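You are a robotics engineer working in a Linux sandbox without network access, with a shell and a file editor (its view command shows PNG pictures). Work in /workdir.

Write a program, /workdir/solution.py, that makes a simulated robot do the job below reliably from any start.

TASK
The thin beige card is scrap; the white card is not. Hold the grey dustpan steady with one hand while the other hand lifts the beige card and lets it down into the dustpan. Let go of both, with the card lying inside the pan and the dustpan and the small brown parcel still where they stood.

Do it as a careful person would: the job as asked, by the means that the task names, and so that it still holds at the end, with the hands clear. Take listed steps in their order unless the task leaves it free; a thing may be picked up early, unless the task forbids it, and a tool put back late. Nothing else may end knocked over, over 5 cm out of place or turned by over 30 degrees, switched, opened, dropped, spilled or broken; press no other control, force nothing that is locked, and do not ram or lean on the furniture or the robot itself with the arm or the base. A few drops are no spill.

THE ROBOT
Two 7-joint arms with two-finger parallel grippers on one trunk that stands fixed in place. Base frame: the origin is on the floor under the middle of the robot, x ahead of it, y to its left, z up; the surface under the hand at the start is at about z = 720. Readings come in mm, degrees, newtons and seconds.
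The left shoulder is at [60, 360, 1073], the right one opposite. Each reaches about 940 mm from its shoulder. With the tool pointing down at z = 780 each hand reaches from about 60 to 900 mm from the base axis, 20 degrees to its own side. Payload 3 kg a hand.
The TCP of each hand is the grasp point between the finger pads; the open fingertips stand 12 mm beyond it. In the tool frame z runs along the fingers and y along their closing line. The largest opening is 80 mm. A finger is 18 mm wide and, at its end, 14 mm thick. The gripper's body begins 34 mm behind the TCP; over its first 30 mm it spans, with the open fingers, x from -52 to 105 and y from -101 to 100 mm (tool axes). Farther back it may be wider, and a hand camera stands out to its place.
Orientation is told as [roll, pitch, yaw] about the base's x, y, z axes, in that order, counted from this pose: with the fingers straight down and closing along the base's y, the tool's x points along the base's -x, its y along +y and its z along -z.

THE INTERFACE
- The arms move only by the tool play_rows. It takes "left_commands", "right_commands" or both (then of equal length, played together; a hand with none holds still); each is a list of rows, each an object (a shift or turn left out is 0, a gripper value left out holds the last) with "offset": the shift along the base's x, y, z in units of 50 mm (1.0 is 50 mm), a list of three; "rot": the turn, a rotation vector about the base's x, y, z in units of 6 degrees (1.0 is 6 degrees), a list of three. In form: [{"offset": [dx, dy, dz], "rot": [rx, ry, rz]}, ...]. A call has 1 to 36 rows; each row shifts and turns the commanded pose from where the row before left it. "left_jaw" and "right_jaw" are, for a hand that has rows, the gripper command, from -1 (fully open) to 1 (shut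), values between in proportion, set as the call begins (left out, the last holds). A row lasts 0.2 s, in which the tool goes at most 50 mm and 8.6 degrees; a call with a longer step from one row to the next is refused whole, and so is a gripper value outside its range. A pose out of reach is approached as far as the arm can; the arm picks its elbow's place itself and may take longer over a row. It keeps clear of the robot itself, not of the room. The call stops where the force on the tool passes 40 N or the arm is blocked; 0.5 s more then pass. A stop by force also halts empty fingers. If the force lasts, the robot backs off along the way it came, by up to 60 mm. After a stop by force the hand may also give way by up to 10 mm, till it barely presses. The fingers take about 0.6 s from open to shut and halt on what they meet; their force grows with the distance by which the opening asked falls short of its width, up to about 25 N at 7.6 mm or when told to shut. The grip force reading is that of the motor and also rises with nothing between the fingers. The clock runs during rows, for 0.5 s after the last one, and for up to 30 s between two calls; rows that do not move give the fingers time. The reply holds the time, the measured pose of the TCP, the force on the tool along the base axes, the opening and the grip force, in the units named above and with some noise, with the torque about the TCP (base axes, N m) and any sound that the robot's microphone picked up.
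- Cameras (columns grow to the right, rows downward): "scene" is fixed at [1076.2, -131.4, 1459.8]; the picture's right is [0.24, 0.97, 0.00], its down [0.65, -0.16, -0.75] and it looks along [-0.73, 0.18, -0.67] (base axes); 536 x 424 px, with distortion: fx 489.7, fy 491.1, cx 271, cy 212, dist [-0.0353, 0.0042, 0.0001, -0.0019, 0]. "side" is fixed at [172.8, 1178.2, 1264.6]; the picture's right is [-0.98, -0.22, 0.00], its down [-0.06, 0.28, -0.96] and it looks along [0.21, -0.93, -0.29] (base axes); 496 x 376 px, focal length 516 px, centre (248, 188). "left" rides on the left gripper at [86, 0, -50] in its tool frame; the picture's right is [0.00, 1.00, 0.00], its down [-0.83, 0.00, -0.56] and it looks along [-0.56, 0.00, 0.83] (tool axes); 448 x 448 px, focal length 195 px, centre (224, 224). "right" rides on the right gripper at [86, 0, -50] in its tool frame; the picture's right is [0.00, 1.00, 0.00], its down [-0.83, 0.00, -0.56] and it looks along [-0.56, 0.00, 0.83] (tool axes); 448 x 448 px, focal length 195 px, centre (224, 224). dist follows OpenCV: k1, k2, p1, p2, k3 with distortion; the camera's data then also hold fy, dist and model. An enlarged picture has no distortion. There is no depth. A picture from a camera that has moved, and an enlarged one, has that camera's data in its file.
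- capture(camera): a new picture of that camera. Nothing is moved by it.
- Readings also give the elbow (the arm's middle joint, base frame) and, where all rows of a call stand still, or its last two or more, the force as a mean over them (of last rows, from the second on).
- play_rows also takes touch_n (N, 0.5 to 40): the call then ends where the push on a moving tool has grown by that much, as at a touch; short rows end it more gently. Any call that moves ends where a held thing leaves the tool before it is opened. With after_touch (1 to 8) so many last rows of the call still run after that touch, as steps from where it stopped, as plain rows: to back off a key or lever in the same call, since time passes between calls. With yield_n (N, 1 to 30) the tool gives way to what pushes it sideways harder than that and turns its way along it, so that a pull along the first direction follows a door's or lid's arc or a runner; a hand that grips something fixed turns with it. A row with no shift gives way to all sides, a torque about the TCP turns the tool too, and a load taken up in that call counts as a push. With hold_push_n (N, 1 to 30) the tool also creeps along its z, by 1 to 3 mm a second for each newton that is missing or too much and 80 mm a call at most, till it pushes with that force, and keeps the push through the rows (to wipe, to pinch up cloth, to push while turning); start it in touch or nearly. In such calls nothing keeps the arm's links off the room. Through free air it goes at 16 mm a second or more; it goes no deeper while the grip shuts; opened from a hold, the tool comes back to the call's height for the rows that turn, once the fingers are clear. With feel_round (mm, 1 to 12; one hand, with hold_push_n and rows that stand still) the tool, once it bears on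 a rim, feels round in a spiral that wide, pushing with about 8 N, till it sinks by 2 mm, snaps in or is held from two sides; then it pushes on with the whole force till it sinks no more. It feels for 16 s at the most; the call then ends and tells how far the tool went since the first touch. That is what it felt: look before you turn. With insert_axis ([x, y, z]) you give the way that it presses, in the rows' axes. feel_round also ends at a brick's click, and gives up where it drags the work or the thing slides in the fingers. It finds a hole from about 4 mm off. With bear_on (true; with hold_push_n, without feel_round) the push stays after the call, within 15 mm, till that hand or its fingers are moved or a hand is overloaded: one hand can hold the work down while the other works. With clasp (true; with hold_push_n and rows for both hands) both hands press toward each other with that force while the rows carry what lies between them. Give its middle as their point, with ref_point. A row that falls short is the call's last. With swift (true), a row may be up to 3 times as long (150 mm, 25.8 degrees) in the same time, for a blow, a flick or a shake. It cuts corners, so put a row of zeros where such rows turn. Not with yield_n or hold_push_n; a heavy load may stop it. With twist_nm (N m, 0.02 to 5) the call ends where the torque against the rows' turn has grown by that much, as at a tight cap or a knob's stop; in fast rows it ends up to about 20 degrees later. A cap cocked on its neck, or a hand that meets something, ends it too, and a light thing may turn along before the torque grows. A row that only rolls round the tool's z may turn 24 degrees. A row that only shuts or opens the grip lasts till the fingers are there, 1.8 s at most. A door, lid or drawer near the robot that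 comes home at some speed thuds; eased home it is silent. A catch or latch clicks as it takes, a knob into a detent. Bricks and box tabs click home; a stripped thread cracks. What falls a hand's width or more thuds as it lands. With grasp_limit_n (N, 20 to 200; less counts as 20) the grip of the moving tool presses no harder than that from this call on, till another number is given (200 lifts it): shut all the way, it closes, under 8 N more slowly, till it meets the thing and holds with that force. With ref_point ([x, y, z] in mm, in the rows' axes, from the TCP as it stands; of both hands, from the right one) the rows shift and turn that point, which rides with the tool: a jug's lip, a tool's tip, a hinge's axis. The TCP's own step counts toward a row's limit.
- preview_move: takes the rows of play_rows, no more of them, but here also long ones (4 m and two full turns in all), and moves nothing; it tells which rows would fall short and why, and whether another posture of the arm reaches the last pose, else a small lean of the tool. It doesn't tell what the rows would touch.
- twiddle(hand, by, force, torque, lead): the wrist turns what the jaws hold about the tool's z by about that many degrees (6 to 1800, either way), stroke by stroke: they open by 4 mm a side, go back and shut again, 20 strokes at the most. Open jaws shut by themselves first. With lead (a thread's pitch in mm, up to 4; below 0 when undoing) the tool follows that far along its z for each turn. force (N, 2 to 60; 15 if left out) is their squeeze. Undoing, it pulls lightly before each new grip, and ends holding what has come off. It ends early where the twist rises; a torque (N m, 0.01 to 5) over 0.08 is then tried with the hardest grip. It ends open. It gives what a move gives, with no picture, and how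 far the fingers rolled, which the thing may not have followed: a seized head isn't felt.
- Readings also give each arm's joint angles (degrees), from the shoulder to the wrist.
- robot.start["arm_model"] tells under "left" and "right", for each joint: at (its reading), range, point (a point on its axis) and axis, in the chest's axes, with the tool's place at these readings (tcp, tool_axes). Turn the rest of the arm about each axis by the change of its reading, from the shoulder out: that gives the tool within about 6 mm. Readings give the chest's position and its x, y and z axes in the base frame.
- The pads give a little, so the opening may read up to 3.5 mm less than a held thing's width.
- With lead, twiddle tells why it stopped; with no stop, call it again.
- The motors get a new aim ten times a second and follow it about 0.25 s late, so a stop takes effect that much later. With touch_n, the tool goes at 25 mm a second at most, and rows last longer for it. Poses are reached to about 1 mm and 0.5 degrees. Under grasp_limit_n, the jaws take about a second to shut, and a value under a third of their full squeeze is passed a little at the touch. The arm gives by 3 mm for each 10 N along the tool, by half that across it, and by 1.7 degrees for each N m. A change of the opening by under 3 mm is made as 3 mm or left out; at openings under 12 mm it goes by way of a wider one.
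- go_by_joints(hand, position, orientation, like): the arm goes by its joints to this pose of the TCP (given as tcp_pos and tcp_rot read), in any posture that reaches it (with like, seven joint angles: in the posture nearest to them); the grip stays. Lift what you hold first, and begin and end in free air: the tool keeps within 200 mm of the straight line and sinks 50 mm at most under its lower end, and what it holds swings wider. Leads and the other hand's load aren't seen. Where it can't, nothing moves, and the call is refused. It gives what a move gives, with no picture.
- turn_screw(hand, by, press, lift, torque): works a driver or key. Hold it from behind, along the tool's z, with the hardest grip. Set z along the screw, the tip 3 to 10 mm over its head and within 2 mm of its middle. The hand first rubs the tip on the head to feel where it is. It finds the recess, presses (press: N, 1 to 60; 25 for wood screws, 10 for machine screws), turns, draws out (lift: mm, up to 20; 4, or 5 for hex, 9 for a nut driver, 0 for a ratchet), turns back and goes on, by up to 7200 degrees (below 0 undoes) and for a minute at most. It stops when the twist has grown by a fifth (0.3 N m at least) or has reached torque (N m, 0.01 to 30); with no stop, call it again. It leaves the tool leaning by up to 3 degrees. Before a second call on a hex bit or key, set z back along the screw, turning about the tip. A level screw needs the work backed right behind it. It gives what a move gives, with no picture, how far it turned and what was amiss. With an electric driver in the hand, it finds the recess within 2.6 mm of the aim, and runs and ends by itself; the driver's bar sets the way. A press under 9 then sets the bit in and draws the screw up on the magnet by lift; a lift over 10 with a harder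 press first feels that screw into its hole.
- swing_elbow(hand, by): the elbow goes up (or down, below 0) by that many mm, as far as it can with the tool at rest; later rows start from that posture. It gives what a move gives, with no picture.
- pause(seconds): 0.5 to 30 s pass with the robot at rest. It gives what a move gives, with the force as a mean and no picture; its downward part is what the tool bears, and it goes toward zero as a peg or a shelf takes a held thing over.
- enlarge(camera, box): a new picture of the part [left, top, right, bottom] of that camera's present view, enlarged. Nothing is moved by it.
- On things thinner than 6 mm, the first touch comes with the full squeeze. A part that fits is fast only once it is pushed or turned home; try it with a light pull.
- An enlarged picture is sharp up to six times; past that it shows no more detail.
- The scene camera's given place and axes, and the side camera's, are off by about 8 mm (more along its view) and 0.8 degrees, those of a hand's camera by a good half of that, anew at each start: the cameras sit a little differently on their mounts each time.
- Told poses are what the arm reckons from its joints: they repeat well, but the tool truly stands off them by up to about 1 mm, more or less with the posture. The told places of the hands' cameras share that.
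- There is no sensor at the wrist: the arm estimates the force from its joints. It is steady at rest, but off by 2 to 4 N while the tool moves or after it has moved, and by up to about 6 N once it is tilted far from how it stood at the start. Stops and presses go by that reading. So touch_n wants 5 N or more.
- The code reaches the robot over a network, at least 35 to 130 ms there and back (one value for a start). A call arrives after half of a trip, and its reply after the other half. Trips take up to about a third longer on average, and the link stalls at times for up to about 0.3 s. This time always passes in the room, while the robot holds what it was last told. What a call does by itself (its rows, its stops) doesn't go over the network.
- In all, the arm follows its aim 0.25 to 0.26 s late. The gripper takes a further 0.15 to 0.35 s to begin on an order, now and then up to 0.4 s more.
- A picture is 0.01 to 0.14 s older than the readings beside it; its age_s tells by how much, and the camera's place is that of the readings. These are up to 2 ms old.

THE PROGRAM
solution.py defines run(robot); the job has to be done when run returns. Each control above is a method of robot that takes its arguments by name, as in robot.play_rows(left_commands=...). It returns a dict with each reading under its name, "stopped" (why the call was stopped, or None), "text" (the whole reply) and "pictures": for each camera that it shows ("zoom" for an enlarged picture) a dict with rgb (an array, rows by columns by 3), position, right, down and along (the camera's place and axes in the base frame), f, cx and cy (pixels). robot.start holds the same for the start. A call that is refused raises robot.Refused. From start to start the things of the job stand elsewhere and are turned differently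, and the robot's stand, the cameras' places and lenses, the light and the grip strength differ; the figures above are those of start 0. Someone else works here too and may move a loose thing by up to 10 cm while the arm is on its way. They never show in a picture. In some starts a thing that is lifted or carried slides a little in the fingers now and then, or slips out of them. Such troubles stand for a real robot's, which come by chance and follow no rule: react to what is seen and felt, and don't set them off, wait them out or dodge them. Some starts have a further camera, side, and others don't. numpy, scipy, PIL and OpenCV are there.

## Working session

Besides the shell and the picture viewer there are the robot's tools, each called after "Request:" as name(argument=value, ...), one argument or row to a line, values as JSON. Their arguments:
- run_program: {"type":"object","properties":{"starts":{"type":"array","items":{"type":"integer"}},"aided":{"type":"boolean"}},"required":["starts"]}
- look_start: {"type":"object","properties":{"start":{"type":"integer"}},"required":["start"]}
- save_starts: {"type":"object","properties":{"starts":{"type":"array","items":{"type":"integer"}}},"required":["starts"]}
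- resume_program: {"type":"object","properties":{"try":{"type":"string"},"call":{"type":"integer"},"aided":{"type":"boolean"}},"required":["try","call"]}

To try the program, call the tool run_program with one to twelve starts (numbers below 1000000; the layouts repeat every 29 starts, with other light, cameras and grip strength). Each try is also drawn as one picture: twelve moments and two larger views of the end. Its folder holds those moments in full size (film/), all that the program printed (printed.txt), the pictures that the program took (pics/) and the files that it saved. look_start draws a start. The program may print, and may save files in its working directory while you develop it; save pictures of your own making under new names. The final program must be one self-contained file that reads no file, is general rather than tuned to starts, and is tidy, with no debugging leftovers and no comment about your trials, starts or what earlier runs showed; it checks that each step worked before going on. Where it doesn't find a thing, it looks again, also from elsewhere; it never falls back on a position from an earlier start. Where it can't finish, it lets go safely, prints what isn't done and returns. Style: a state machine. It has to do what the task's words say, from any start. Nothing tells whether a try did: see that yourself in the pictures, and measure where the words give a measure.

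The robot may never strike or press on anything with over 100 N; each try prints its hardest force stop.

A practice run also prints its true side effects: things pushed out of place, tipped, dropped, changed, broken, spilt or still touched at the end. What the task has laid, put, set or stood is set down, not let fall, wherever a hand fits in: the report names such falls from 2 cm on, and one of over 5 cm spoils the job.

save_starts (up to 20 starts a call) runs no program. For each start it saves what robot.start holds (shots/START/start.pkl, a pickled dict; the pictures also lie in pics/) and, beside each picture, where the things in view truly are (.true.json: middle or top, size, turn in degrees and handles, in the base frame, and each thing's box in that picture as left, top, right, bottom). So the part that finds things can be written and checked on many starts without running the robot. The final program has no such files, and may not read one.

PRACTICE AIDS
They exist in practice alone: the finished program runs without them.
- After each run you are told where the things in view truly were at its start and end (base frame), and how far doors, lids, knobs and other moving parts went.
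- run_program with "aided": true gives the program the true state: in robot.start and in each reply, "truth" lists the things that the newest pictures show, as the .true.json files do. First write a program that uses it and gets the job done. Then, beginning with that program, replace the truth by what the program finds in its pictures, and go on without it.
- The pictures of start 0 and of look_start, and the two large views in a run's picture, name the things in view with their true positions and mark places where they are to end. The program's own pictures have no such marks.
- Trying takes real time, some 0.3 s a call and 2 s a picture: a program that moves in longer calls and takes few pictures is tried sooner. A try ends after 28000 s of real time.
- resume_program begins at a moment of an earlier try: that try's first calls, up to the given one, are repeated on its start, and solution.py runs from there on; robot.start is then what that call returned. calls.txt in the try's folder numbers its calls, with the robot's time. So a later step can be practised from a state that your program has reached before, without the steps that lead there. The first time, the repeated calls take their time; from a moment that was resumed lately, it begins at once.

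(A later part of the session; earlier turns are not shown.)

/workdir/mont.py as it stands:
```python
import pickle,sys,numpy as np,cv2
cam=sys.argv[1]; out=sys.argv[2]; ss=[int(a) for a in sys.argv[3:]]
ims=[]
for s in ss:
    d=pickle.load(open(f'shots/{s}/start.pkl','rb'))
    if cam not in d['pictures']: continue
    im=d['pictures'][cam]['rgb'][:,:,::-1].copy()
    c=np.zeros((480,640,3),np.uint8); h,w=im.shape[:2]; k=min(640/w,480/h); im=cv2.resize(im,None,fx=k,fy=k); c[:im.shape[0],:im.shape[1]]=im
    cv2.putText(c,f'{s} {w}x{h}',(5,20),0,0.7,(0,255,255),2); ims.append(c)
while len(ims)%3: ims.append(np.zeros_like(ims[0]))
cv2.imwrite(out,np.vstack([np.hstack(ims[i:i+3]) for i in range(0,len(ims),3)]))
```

View /workdir/viz/m1.png

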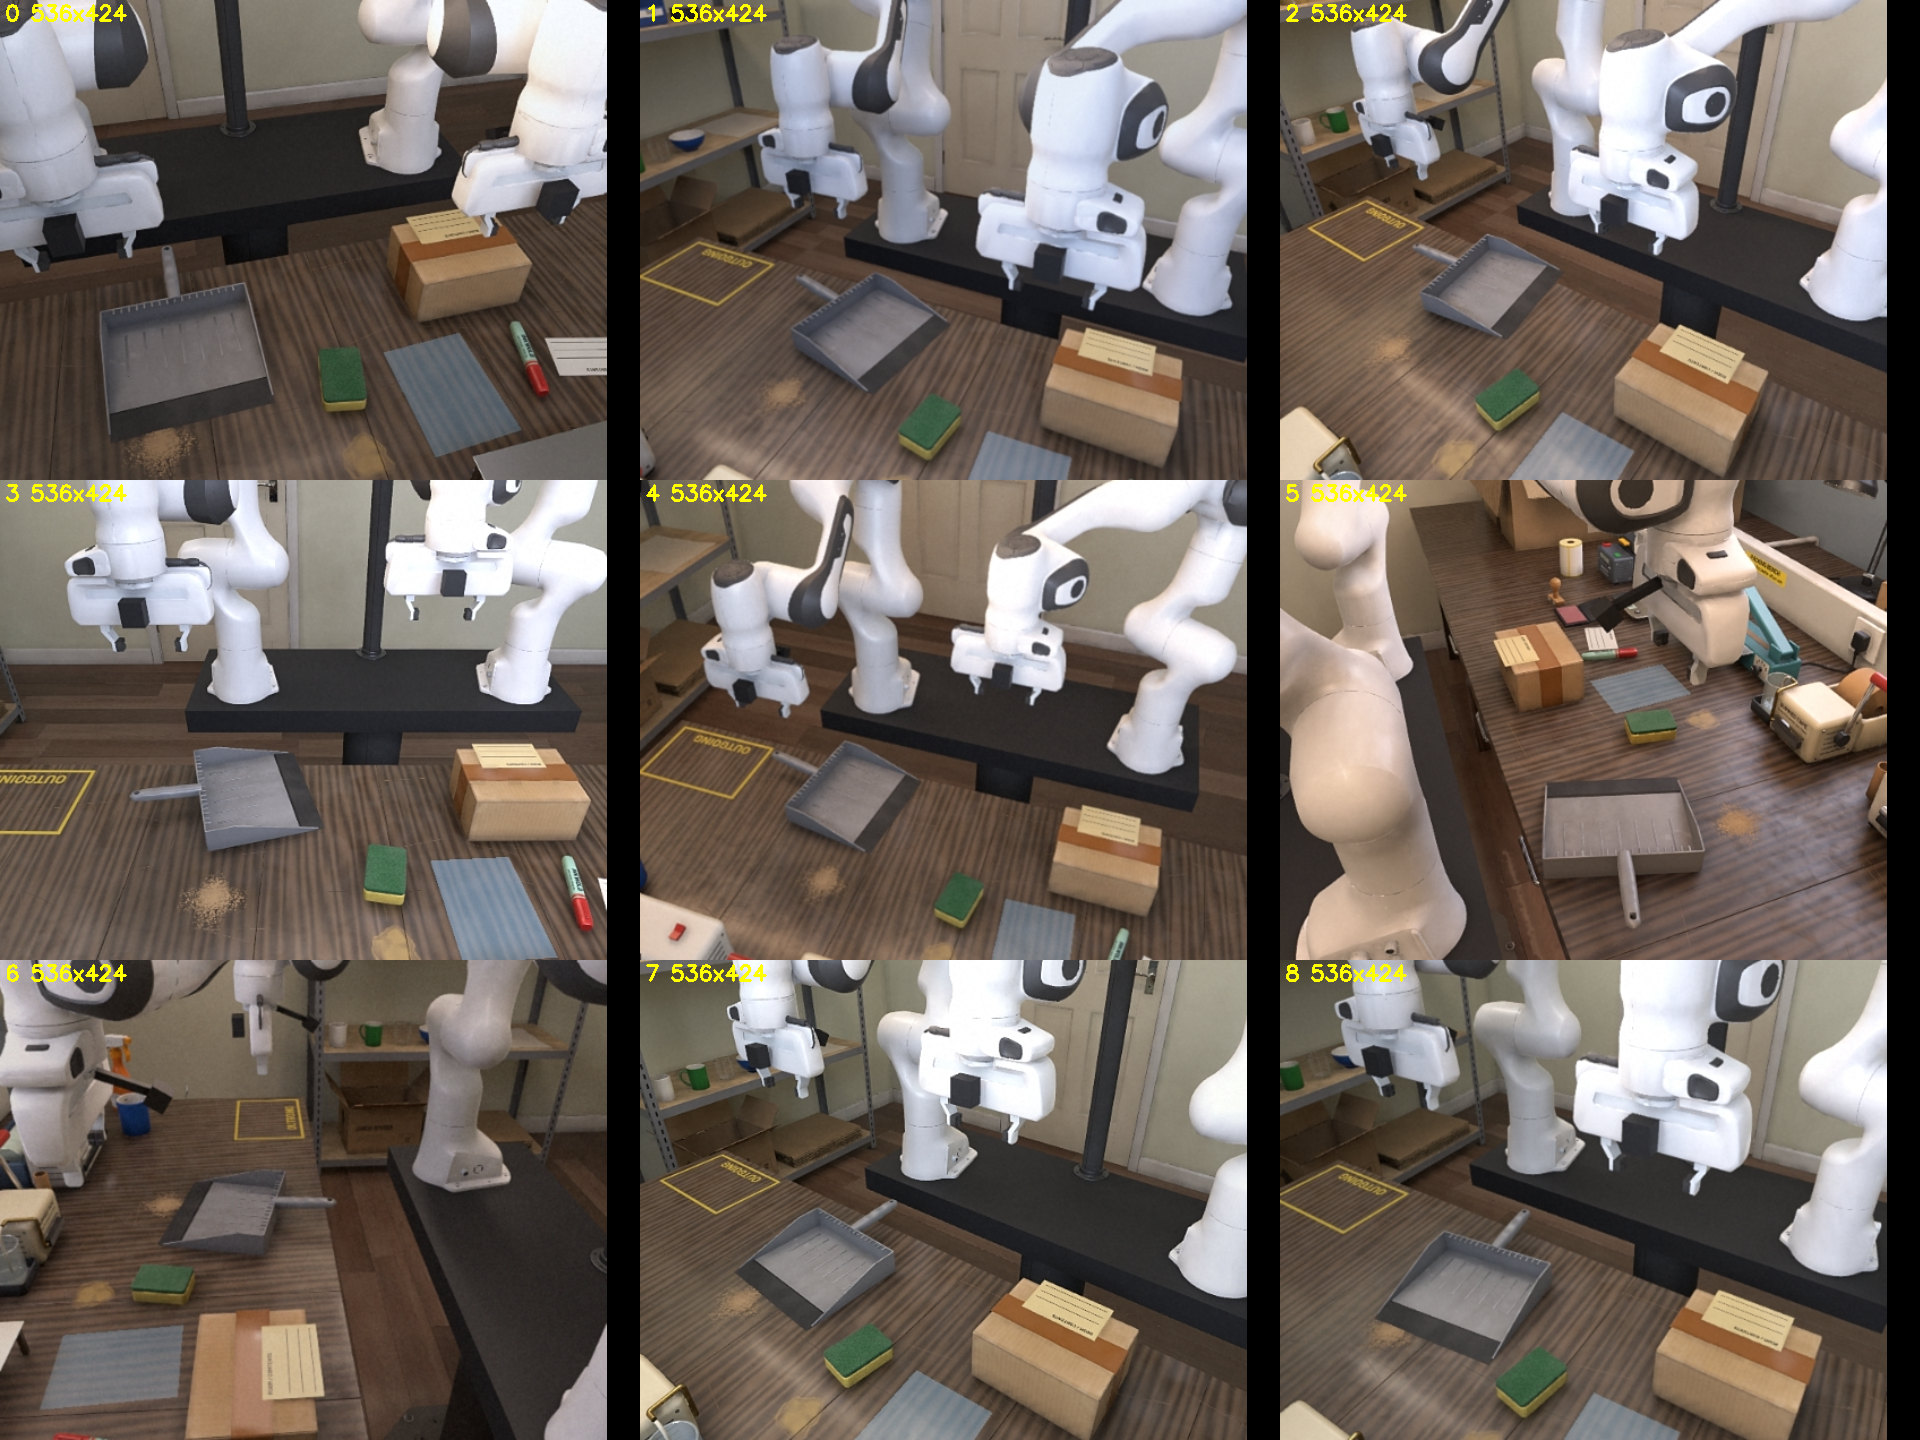

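View /workdir/viz/m2.png

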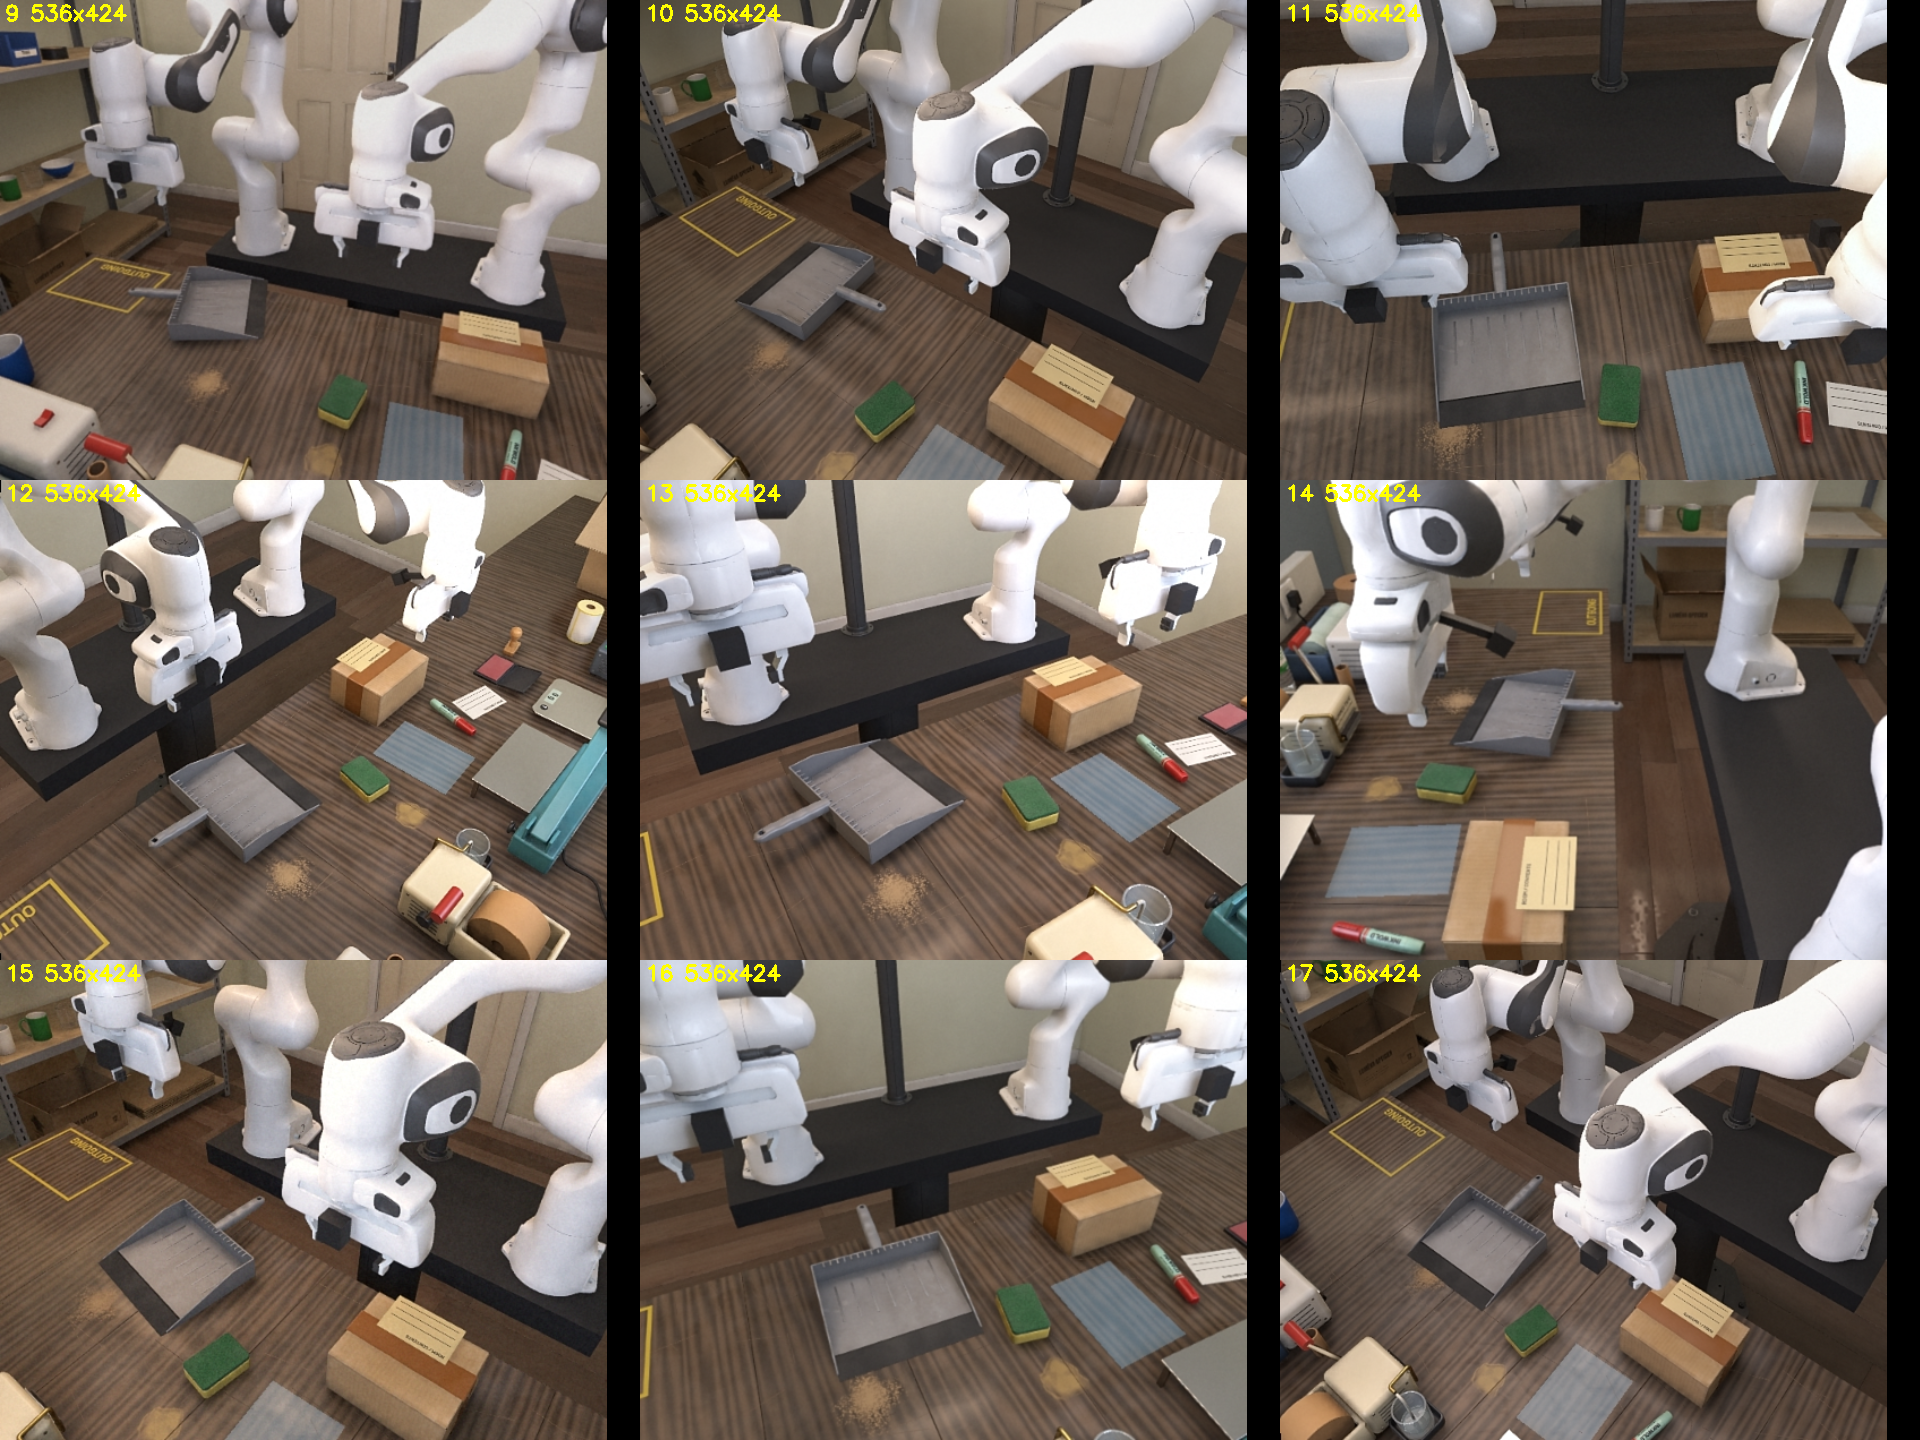

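Request:
save_starts(
  starts=[20,21,22,23,24,25,26,27,28,29,30,31,32,33,34,35,36,37,38,39],
)

```text
shots/20: start.pkl, pics/000_scene.true.json, pics/000_right.true.json, pics/000_left.true.json, pics/000_side.true.json
shots/21: start.pkl, pics/000_scene.true.json, pics/000_right.true.json, pics/000_left.true.json, pics/000_side.true.json
shots/22: start.pkl, pics/000_scene.true.json, pics/000_right.true.json, pics/000_left.true.json, pics/000_side.true.json
shots/23: start.pkl, pics/000_scene.true.json, pics/000_right.true.json, pics/000_left.true.json, pics/000_side.true.json
shots/24: start.pkl, pics/000_scene.true.json, pics/000_right.true.json, pics/000_left.true.json, pics/000_side.true.json
shots/25: start.pkl, pics/000_scene.true.json, pics/000_right.true.json, pics/000_left.true.json, pics/000_side.true.json
shots/26: start.pkl, pics/000_scene.true.json, pics/000_right.true.json, pics/000_left.true.json, pics/000_side.true.json
shots/27: start.pkl, pics/000_scene.true.json, pics/000_right.true.json, pics/000_left.true.json, pics/000_side.true.json
shots/28: start.pkl, pics/000_scene.true.json, pics/000_right.true.json, pics/000_left.true.json, pics/000_side.true.json
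shots/29: start.pkl, pics/000_scene.true.json, pics/000_right.true.json, pics/000_left.true.json, pics/000_side.true.json
shots/30: start.pkl, pics/000_scene.true.json, pics/000_right.true.json, pics/000_left.true.json, pics/000_side.true.json
shots/31: start.pkl, pics/000_scene.true.json, pics/000_right.true.json, pics/000_left.true.json, pics/000_side.true.json
shots/32: start.pkl, pics/000_scene.true.json, pics/000_right.true.json, pics/000_left.true.json, pics/000_side.true.json
shots/33: start.pkl, pics/000_scene.true.json, pics/000_right.true.json, pics/000_left.true.json, pics/000_side.true.json
shots/34: start.pkl, pics/000_scene.true.json, pics/000_right.true.json, pics/000_left.true.json, pics/000_side.true.json
shots/35: start.pkl, pics/000_scene.true.json, pics/000_right.true.json, pics/000_left.true.json, pics/000_side.true.json
shots/36: start.pkl, pics/000_scene.true.json, pics/000_right.true.json, pics/000_left.true.json, pics/000_side.true.json
shots/37: start.pkl, pics/000_scene.true.json, pics/000_right.true.json, pics/000_left.true.json, pics/000_side.true.json
shots/38: start.pkl, pics/000_scene.true.json, pics/000_right.true.json, pics/000_left.true.json, pics/000_side.true.json
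shots/39: start.pkl, pics/000_scene.true.json, pics/000_right.true.json, pics/000_left.true.json, pics/000_side.true.json
```

```bash
cd /workdir; cat > summ.py <<'E'
import json,glob,pickle,sys
def truth(s):
    T={}
    for f in glob.glob(f'shots/{s}/pics/*.true.json'):
        for t in json.load(open(f))['things']:
            T[(t['name'],tuple(t['centre']))]=t
    return list(T.values())
if __name__=='__main__':
  for s in sorted(int(p.split('/')[1]) for p in glob.glob('shots/*')):
    T=truth(s)
    d=pickle.load(open(f'shots/{s}/start.pkl','rb'))
    g=lambda n:[t for t in T if t['name']==n]
    p=g('dustpan')[0]; b=g('small parcel')[0]; c=[t for t in g('contents card') if t['centre'][2]>760]
    print(s,'pan',p['centre'],p['yaw'],p['handles'][0],'| box',b['centre'],b['yaw'],'| card',[(t['centre'],t['yaw']) for t in c], len(d['pictures']))
E
python3 summ.py | tail -21; python3 - <<'E'
import pickle,cv2,numpy as np
ims=[]
for s,cam,box in [(14,'scene',(130,280,290,424)),(0,'side',(140,220,280,346)),(13,'scene',(90,210,300,360)),(5,'scene',(210,250,390,410))]:
    d=pickle.load(open(f'/workdir/shots/{s}/start.pkl','rb'))
    im=d['pictures'][cam]['rgb'][box[1]:box[3],box[0]:box[2],::-1]
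    ims.append(cv2.resize(im,(700,600),interpolation=cv2.INTER_CUBIC))
cv2.imwrite('/workdir/viz/z.png',np.vstack([np.hstack(ims[:2]),np.hstack(ims[2:])]))
E
```

```text
1 pan [431.0, -284.0, 752.0] 79.0 [407.0, -400.0, 769.0] | box [450.0, 250.0, 770.0] -90.0 | card [([400.0, 244.0, 820.0], -90.0)] 4
2 pan [458.0, -358.0, 752.0] 100.0 [478.0, -475.0, 769.0] | box [500.0, 200.0, 770.0] -90.0 | card [([450.0, 194.0, 820.0], -90.0)] 4
3 pan [468.0, -354.0, 752.0] 106.0 [500.0, -468.0, 769.0] | box [500.0, 200.0, 770.0] -90.0 | card [([450.0, 194.0, 820.0], -90.0)] 4
4 pan [409.0, -331.0, 752.0] 82.0 [393.0, -449.0, 769.0] | box [450.0, 300.0, 770.0] -90.0 | card [([400.0, 294.0, 820.0], -90.0)] 4
5 pan [384.0, -327.0, 752.0] 73.0 [349.0, -441.0, 769.0] | box [400.0, 200.0, 770.0] -90.0 | card [([350.0, 194.0, 820.0], -90.0)] 4
6 pan [501.0, -227.0, 752.0] -12.0 [385.0, -202.0, 769.0] | box [500.0, 250.0, 770.0] -90.0 | card [([450.0, 244.0, 820.0], -90.0)] 4
7 pan [441.0, -291.0, 752.0] -4.0 [323.0, -283.0, 769.0] | box [450.0, 200.0, 770.0] -90.0 | card [([400.0, 194.0, 820.0], -90.0)] 4
8 pan [458.0, -187.0, 752.0] 7.0 [340.0, -202.0, 769.0] | box [450.0, 300.0, 770.0] -90.0 | card [([400.0, 294.0, 820.0], -90.0)] 4
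9 pan [380.0, -388.0, 752.0] 111.0 [422.0, -499.0, 769.0] | box [400.0, 300.0, 770.0] -90.0 | card [([350.0, 294.0, 820.0], -90.0)] 4
10 pan [467.0, -266.0, 752.0] -85.0 [456.0, -148.0, 769.0] | box [450.0, 300.0, 770.0] -90.0 | card [([400.0, 294.0, 820.0], -90.0)] 4
11 pan [460.0, -252.0, 752.0] 5.0 [342.0, -262.0, 769.0] | box [450.0, 200.0, 770.0] -90.0 | card [([400.0, 194.0, 820.0], -90.0)] 4
12 pan [496.0, -272.0, 752.0] 86.0 [487.0, -390.0, 769.0] | box [500.0, 250.0, 770.0] -90.0 | card [([450.0, 244.0, 820.0], -90.0)] 4
13 pan [449.0, -281.0, 752.0] 102.0 [473.0, -397.0, 769.0] | box [450.0, 250.0, 770.0] -90.0 | card [([400.0, 244.0, 820.0], -90.0)] 4
14 pan [498.0, -228.0, 752.0] -10.0 [381.0, -208.0, 769.0] | box [500.0, 250.0, 770.0] -90.0 | card [([450.0, 244.0, 820.0], -90.0)] 4
15 pan [436.0, -229.0, 752.0] -10.0 [319.0, -209.0, 769.0] | box [450.0, 250.0, 770.0] -90.0 | card [([400.0, 244.0, 820.0], -90.0)] 4
16 pan [485.0, -246.0, 752.0] -2.0 [367.0, -242.0, 769.0] | box [500.0, 200.0, 770.0] -90.0 | card [([450.0, 194.0, 820.0], -90.0)] 4
17 pan [519.0, -254.0, 752.0] 1.0 [400.0, -257.0, 769.0] | box [500.0, 250.0, 770.0] -90.0 | card [([450.0, 244.0, 820.0], -90.0)] 4
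18 pan [453.0, -165.0, 752.0] 83.0 [439.0, -282.0, 769.0] | box [500.0, 200.0, 770.0] -90.0 | card [([450.0, 194.0, 820.0], -90.0)] 4
19 pan [459.0, -363.0, 752.0] 88.0 [454.0, -481.0, 769.0] | box [450.0, 250.0, 770.0] -90.0 | card [([400.0, 244.0, 820.0], -90.0)] 4
20 pan [435.0, -314.0, 752.0] 98.0 [452.0, -432.0, 769.0] | box [450.0, 300.0, 770.0] -90.0 | card [([400.0, 294.0, 820.0], -90.0)] 4
21 pan [410.0, -252.0, 752.0] -94.0 [417.0, -134.0, 769.0] | box [450.0, 250.0, 770.0] -90.0 | card [([400.0, 244.0, 820.0], -90.0)] 4Traceback (most recent call last):
  File "/workdir/summ.py", line 13, in <module>
    p=g('dustpan')[0]; b=g('small parcel')[0]; c=[t for t in g('contents card') if t['centre'][2]>760]
                         ~~~~~~~~~~~~~~~~~^^^
IndexError: list index out of range
```

View /workdir/viz/z.png

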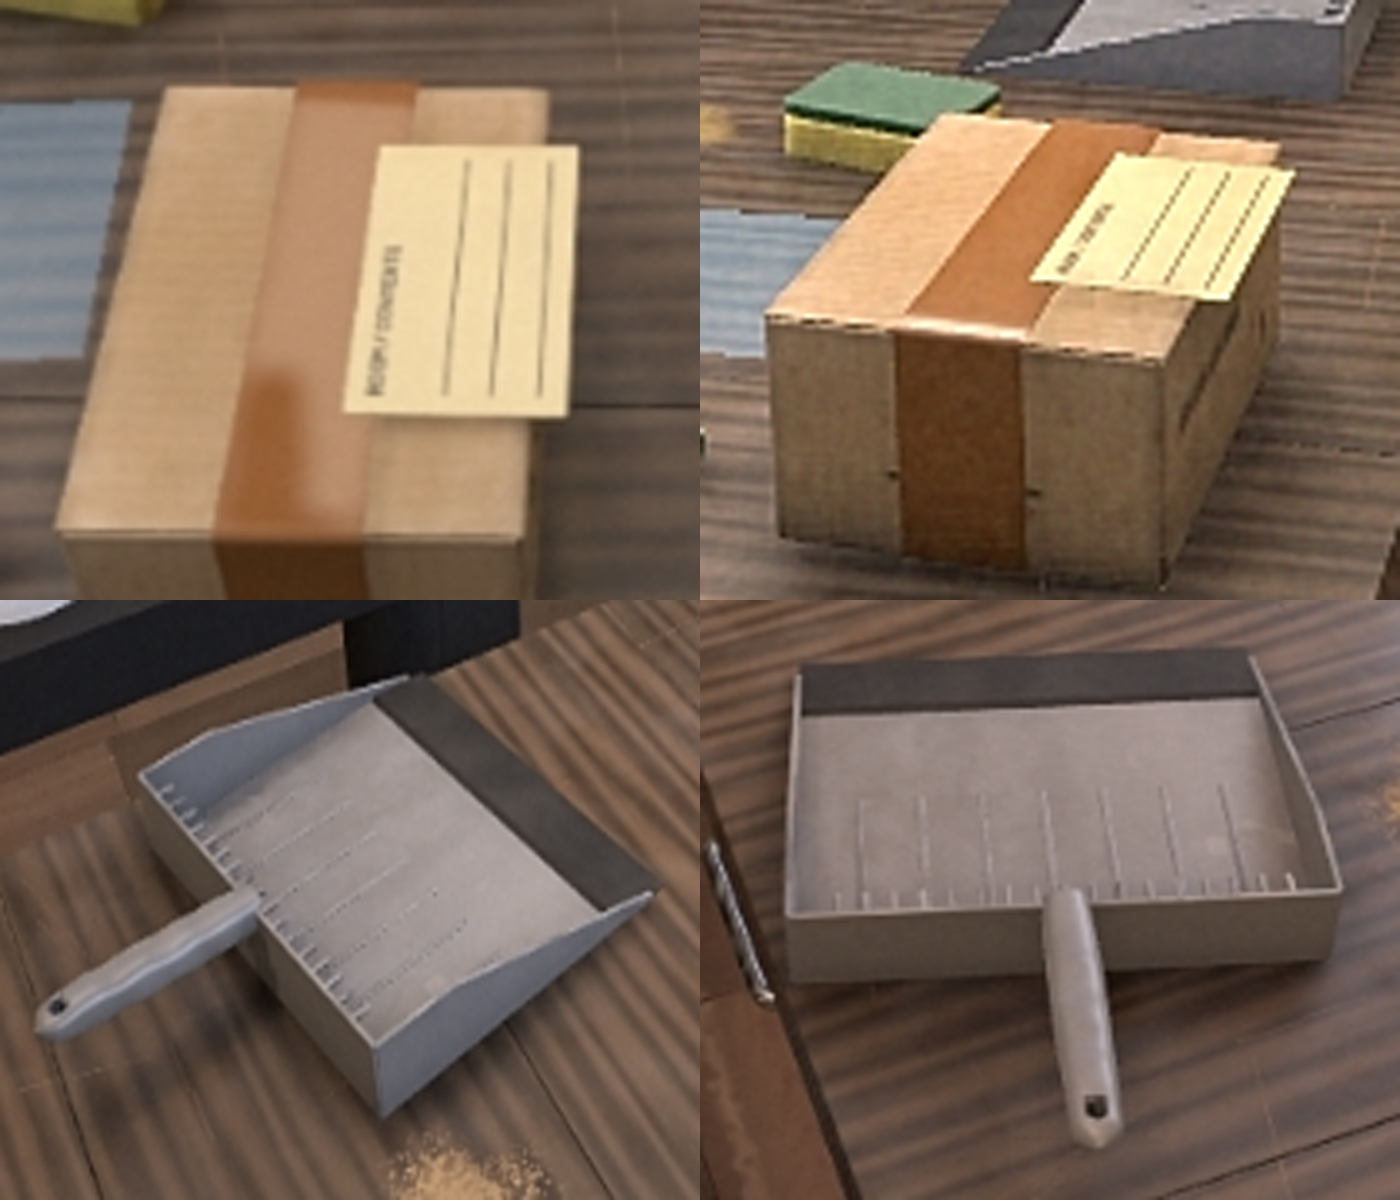

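```bash
cd /workdir; python3 - <<'E'
from summ import *
for s in range(20,40):
    T=truth(s)
    d=pickle.load(open(f'shots/{s}/start.pkl','rb'))
    g=lambda n:[t for t in T if t['name']==n]
    print(s,[(p['centre'],p['yaw'],p['handles'][0]) for p in g('dustpan')],[(b['centre'],b['yaw']) for b in g('small parcel')],[(t['centre'],t['yaw']) for t in g('contents card')], len(d['pictures']), d['left_tcp_pos'],d['right_tcp_pos'])
E
python3 mont.py scene viz/m3.png 20 21 22 23 24 25 26 27 28
```

```text
20 [([435.0, -314.0, 752.0], 98.0, [452.0, -432.0, 769.0])] [([450.0, 300.0, 770.0], -90.0)] [([400.0, 294.0, 820.0], -90.0), ([660.0, 450.0, 720.0], -104.0)] 4 [617.9, 169.6, 995.0] [482.6, -353.5, 1062.9]
21 [([410.0, -252.0, 752.0], -94.0, [417.0, -134.0, 769.0])] [([450.0, 250.0, 770.0], -90.0)] [([400.0, 244.0, 820.0], -90.0)] 4 [646.2, 44.9, 1041.7] [518.8, -380.5, 1017.3]
22 [([394.0, -401.0, 752.0], 76.0, [365.0, -516.0, 769.0])] [] [([350.0, 294.0, 820.0], -90.0)] 4 [645.0, -6.9, 1093.8] [515.9, -458.5, 1061.6]
23 [([488.0, -191.0, 752.0], -3.0, [370.0, -185.0, 769.0])] [([500.0, 300.0, 770.0], -90.0)] [([450.0, 294.0, 820.0], -90.0), ([710.0, 450.0, 720.0], -104.0)] 4 [597.8, 272.0, 1066.4] [513.7, -292.8, 1062.9]
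24 [([385.0, -291.0, 752.0], 71.0, [345.0, -402.0, 769.0])] [([400.0, 250.0, 770.0], -90.0)] [([350.0, 244.0, 820.0], -90.0), ([610.0, 400.0, 720.0], -104.0)] 4 [672.0, 121.9, 1002.6] [468.1, -360.0, 1038.9]
25 [([473.0, -267.0, 752.0], 85.0, [462.0, -385.0, 769.0])] [([500.0, 250.0, 770.0], -90.0)] [([450.0, 244.0, 820.0], -90.0), ([710.0, 400.0, 720.0], -104.0)] 4 [525.0, 182.5, 1023.3] [440.0, -266.3, 1013.2]
26 [([430.0, -335.0, 752.0], 80.0, [410.0, -452.0, 769.0])] [([450.0, 200.0, 770.0], -90.0)] [([400.0, 194.0, 820.0], -90.0), ([660.0, 350.0, 720.0], -104.0)] 4 [479.5, 71.0, 1016.7] [407.6, -381.9, 1018.4]
27 [([374.0, -364.0, 752.0], 68.0, [330.0, -474.0, 769.0])] [([400.0, 250.0, 770.0], -90.0)] [([350.0, 244.0, 820.0], -90.0)] 4 [543.4, 20.3, 1095.4] [460.8, -366.4, 1000.8]
28 [([451.0, -257.0, 752.0], -2.0, [333.0, -252.0, 769.0])] [([450.0, 250.0, 770.0], -90.0)] [([400.0, 244.0, 820.0], -90.0), ([660.0, 400.0, 720.0], -104.0)] 4 [575.2, 116.3, 1028.1] [512.7, -387.0, 1030.7]
29 [([449.0, -194.0, 752.0], 2.0, [331.0, -198.0, 769.0])] [([450.0, 300.0, 770.0], -90.0)] [([400.0, 294.0, 820.0], -90.0), ([660.0, 450.0, 720.0], -104.0)] 4 [601.5, 222.3, 1001.3] [476.6, -215.1, 1048.6]
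30 [([431.0, -284.0, 752.0], 79.0, [407.0, -400.0, 769.0])] [([450.0, 250.0, 770.0], -90.0)] [([400.0, 244.0, 820.0], -90.0), ([660.0, 400.0, 720.0], -104.0)] 4 [661.6, 176.0, 1059.5] [480.8, -320.0, 1080.9]
31 [([458.0, -358.0, 752.0], 100.0, [478.0, -475.0, 769.0])] [([500.0, 200.0, 770.0], -90.0)] [([450.0, 194.0, 820.0], -90.0)] 4 [478.9, 78.7, 1046.4] [456.5, -345.8, 1017.5]
32 [([468.0, -354.0, 752.0], 106.0, [500.0, -468.0, 769.0])] [([500.0, 200.0, 770.0], -90.0)] [([450.0, 194.0, 820.0], -90.0)] 4 [654.7, 33.1, 1103.0] [508.5, -464.4, 1096.7]
33 [([409.0, -331.0, 752.0], 82.0, [393.0, -449.0, 769.0])] [([450.0, 300.0, 770.0], -90.0)] [([400.0, 294.0, 820.0], -90.0)] 4 [479.8, 72.7, 1042.3] [466.7, -300.6, 1100.2]
34 [([384.0, -327.0, 752.0], 73.0, [349.0, -441.0, 769.0])] [([400.0, 200.0, 770.0], -90.0)] [([350.0, 194.0, 820.0], -90.0)] 4 [409.1, 33.8, 1046.3] [375.1, -370.0, 1061.8]
35 [([501.0, -227.0, 752.0], -12.0, [385.0, -202.0, 769.0])] [([500.0, 250.0, 770.0], -90.0)] [([450.0, 244.0, 820.0], -90.0), ([710.0, 400.0, 720.0], -104.0)] 4 [586.8, 152.7, 1053.1] [525.4, -332.3, 1079.5]
36 [([441.0, -291.0, 752.0], -4.0, [323.0, -283.0, 769.0])] [([450.0, 200.0, 770.0], -90.0)] [([400.0, 194.0, 820.0], -90.0)] 4 [407.8, 47.1, 1099.6] [451.0, -376.0, 1053.5]
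37 [([458.0, -187.0, 752.0], 7.0, [340.0, -202.0, 769.0])] [([450.0, 300.0, 770.0], -90.0)] [([400.0, 294.0, 820.0], -90.0), ([660.0, 450.0, 720.0], -104.0)] 4 [492.8, 177.3, 1032.5] [505.7, -271.6, 1068.6]
38 [([380.0, -388.0, 752.0], 111.0, [422.0, -499.0, 769.0])] [([400.0, 300.0, 770.0], -90.0)] [([350.0, 294.0, 820.0], -90.0)] 4 [485.5, 17.2, 1028.5] [442.9, -390.0, 1039.9]
39 [([468.0, -266.0, 752.0], -85.0, [456.0, -148.0, 769.0])] [([450.0, 300.0, 770.0], -90.0)] [([400.0, 294.0, 820.0], -90.0)] 4 [407.8, 48.6, 1079.6] [415.7, -348.5, 1007.9]
```

View /workdir/viz/m3.png

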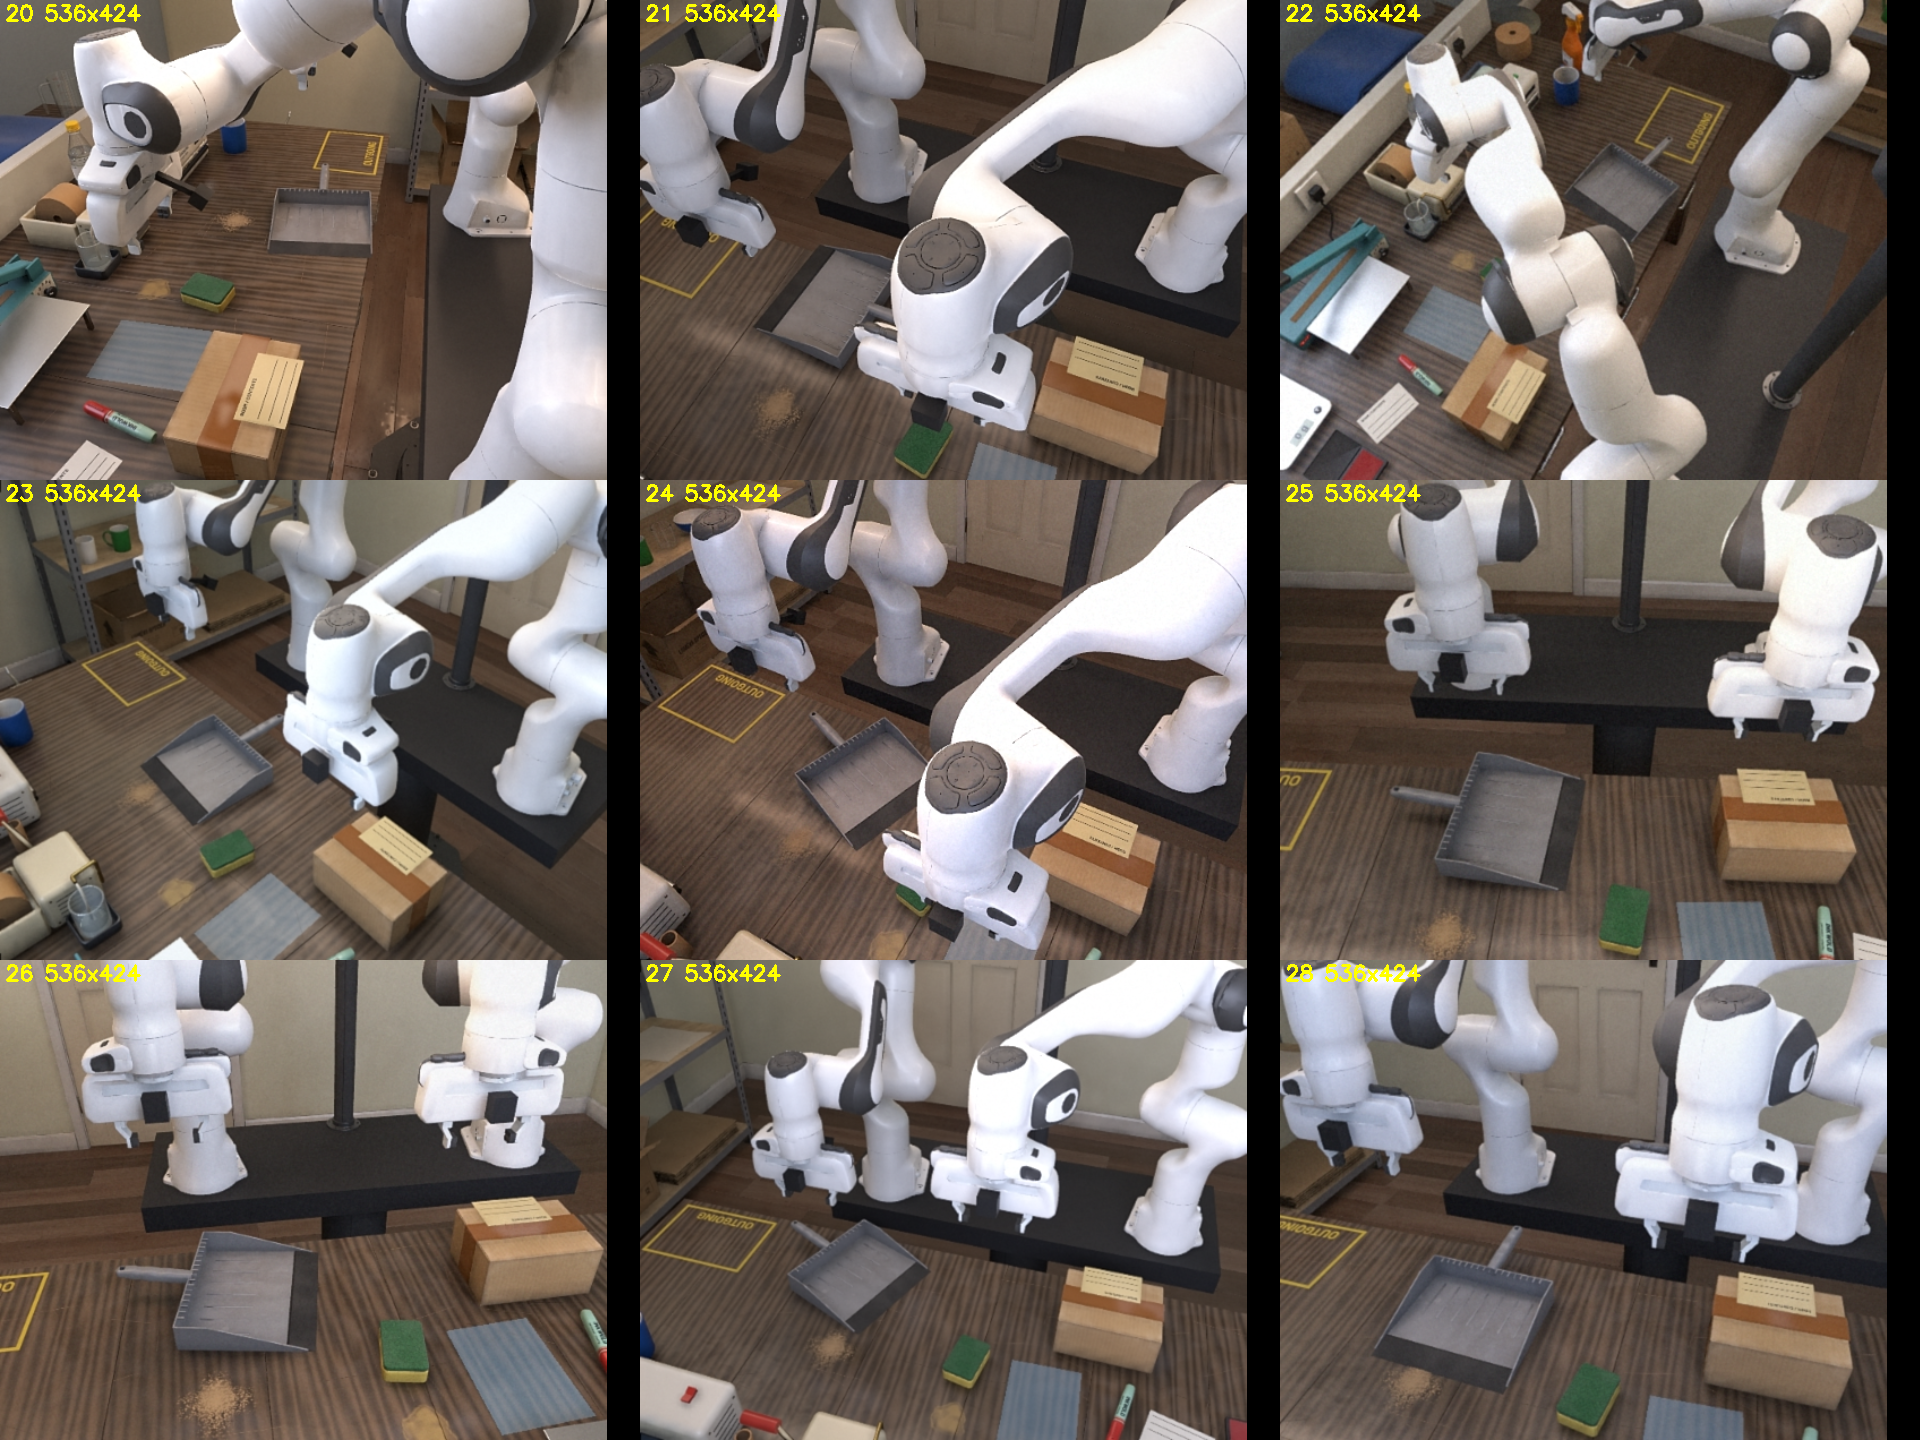

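```bash
cd /workdir; cat > geo.py <<'E'
import numpy as np,cv2,pickle,json
def project(p,P):
    P=np.asarray(P,float); d=P-np.asarray(p['position'])
    z=d@np.asarray(p['along']); x=d@np.asarray(p['right'])/z; y=d@np.asarray(p['down'])/z
    if 'dist' in p and p['dist'] is not None:
        k1,k2,p1,p2,k3=p['dist']; r=x*x+y*y; g=1+k1*r+k2*r*r+k3*r**3
        x,y=x*g+2*p1*x*y+p2*(r+2*x*x),y*g+p1*(r+2*y*y)+2*p2*x*y
    return np.stack([p['f']*x+p['cx'],p.get('fy',p['f'])*y+p['cy']],-1),z
def ortho(p,z,xr,yr,res=1.0):
    xs=np.arange(xr[1],xr[0],-res); ys=np.arange(yr[1],yr[0],-res)
    X,Y=np.meshgrid(xs,ys,indexing='ij')
    uv,d=project(p,np.stack([X,Y,np.full_like(X,z)],-1))
    uv[d<10]=-100
    return cv2.remap(p['rgb'],(uv[...,0]-.5).astype('f4'),(uv[...,1]-.5).astype('f4'),cv2.INTER_CUBIC)
def grid(im,xr,yr,res,step=100):
    im=im.copy()
    for x in range(int(np.ceil(xr[0]/step))*step,int(xr[1]),step):
        r=int((xr[1]-x)/res); cv2.line(im,(0,r),(im.shape[1],r),(0,255,255),1); cv2.putText(im,str(x),(2,r-2),0,.4,(0,255,255),1)
    for y in range(int(np.ceil(yr[0]/step))*step,int(yr[1]),step):
        c=int((yr[1]-y)/res); cv2.line(im,(c,0),(c,im.shape[0]),(0,255,255),1); cv2.putText(im,str(y),(c+2,12),0,.4,(0,255,255),1)
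    return im
def start(s): return pickle.load(open(f'/workdir/shots/{s}/start.pkl','rb'))
def loadpic(f):
    p=json.load(open(f[:-4]+'.json')); p['rgb']=cv2.imread(f)[:,:,::-1].copy()
    for k in('position','right','down','along'): p[k]=np.array(p[k])
    return p
E
python3 - <<'E'
from geo import *
xr,yr=(-200,800),(-650,650)
ims=[grid(ortho(start(s)['pictures']['scene'],z,xr,yr,1.5),xr,yr,1.5) for s,z in[(4,720),(4,740),(22,720),(17,720)]]
cv2.imwrite('viz/z.png',np.vstack([np.hstack(ims[:2]),np.hstack(ims[2:])])[:,:,::-1])
E
```

```text
(no output)
```

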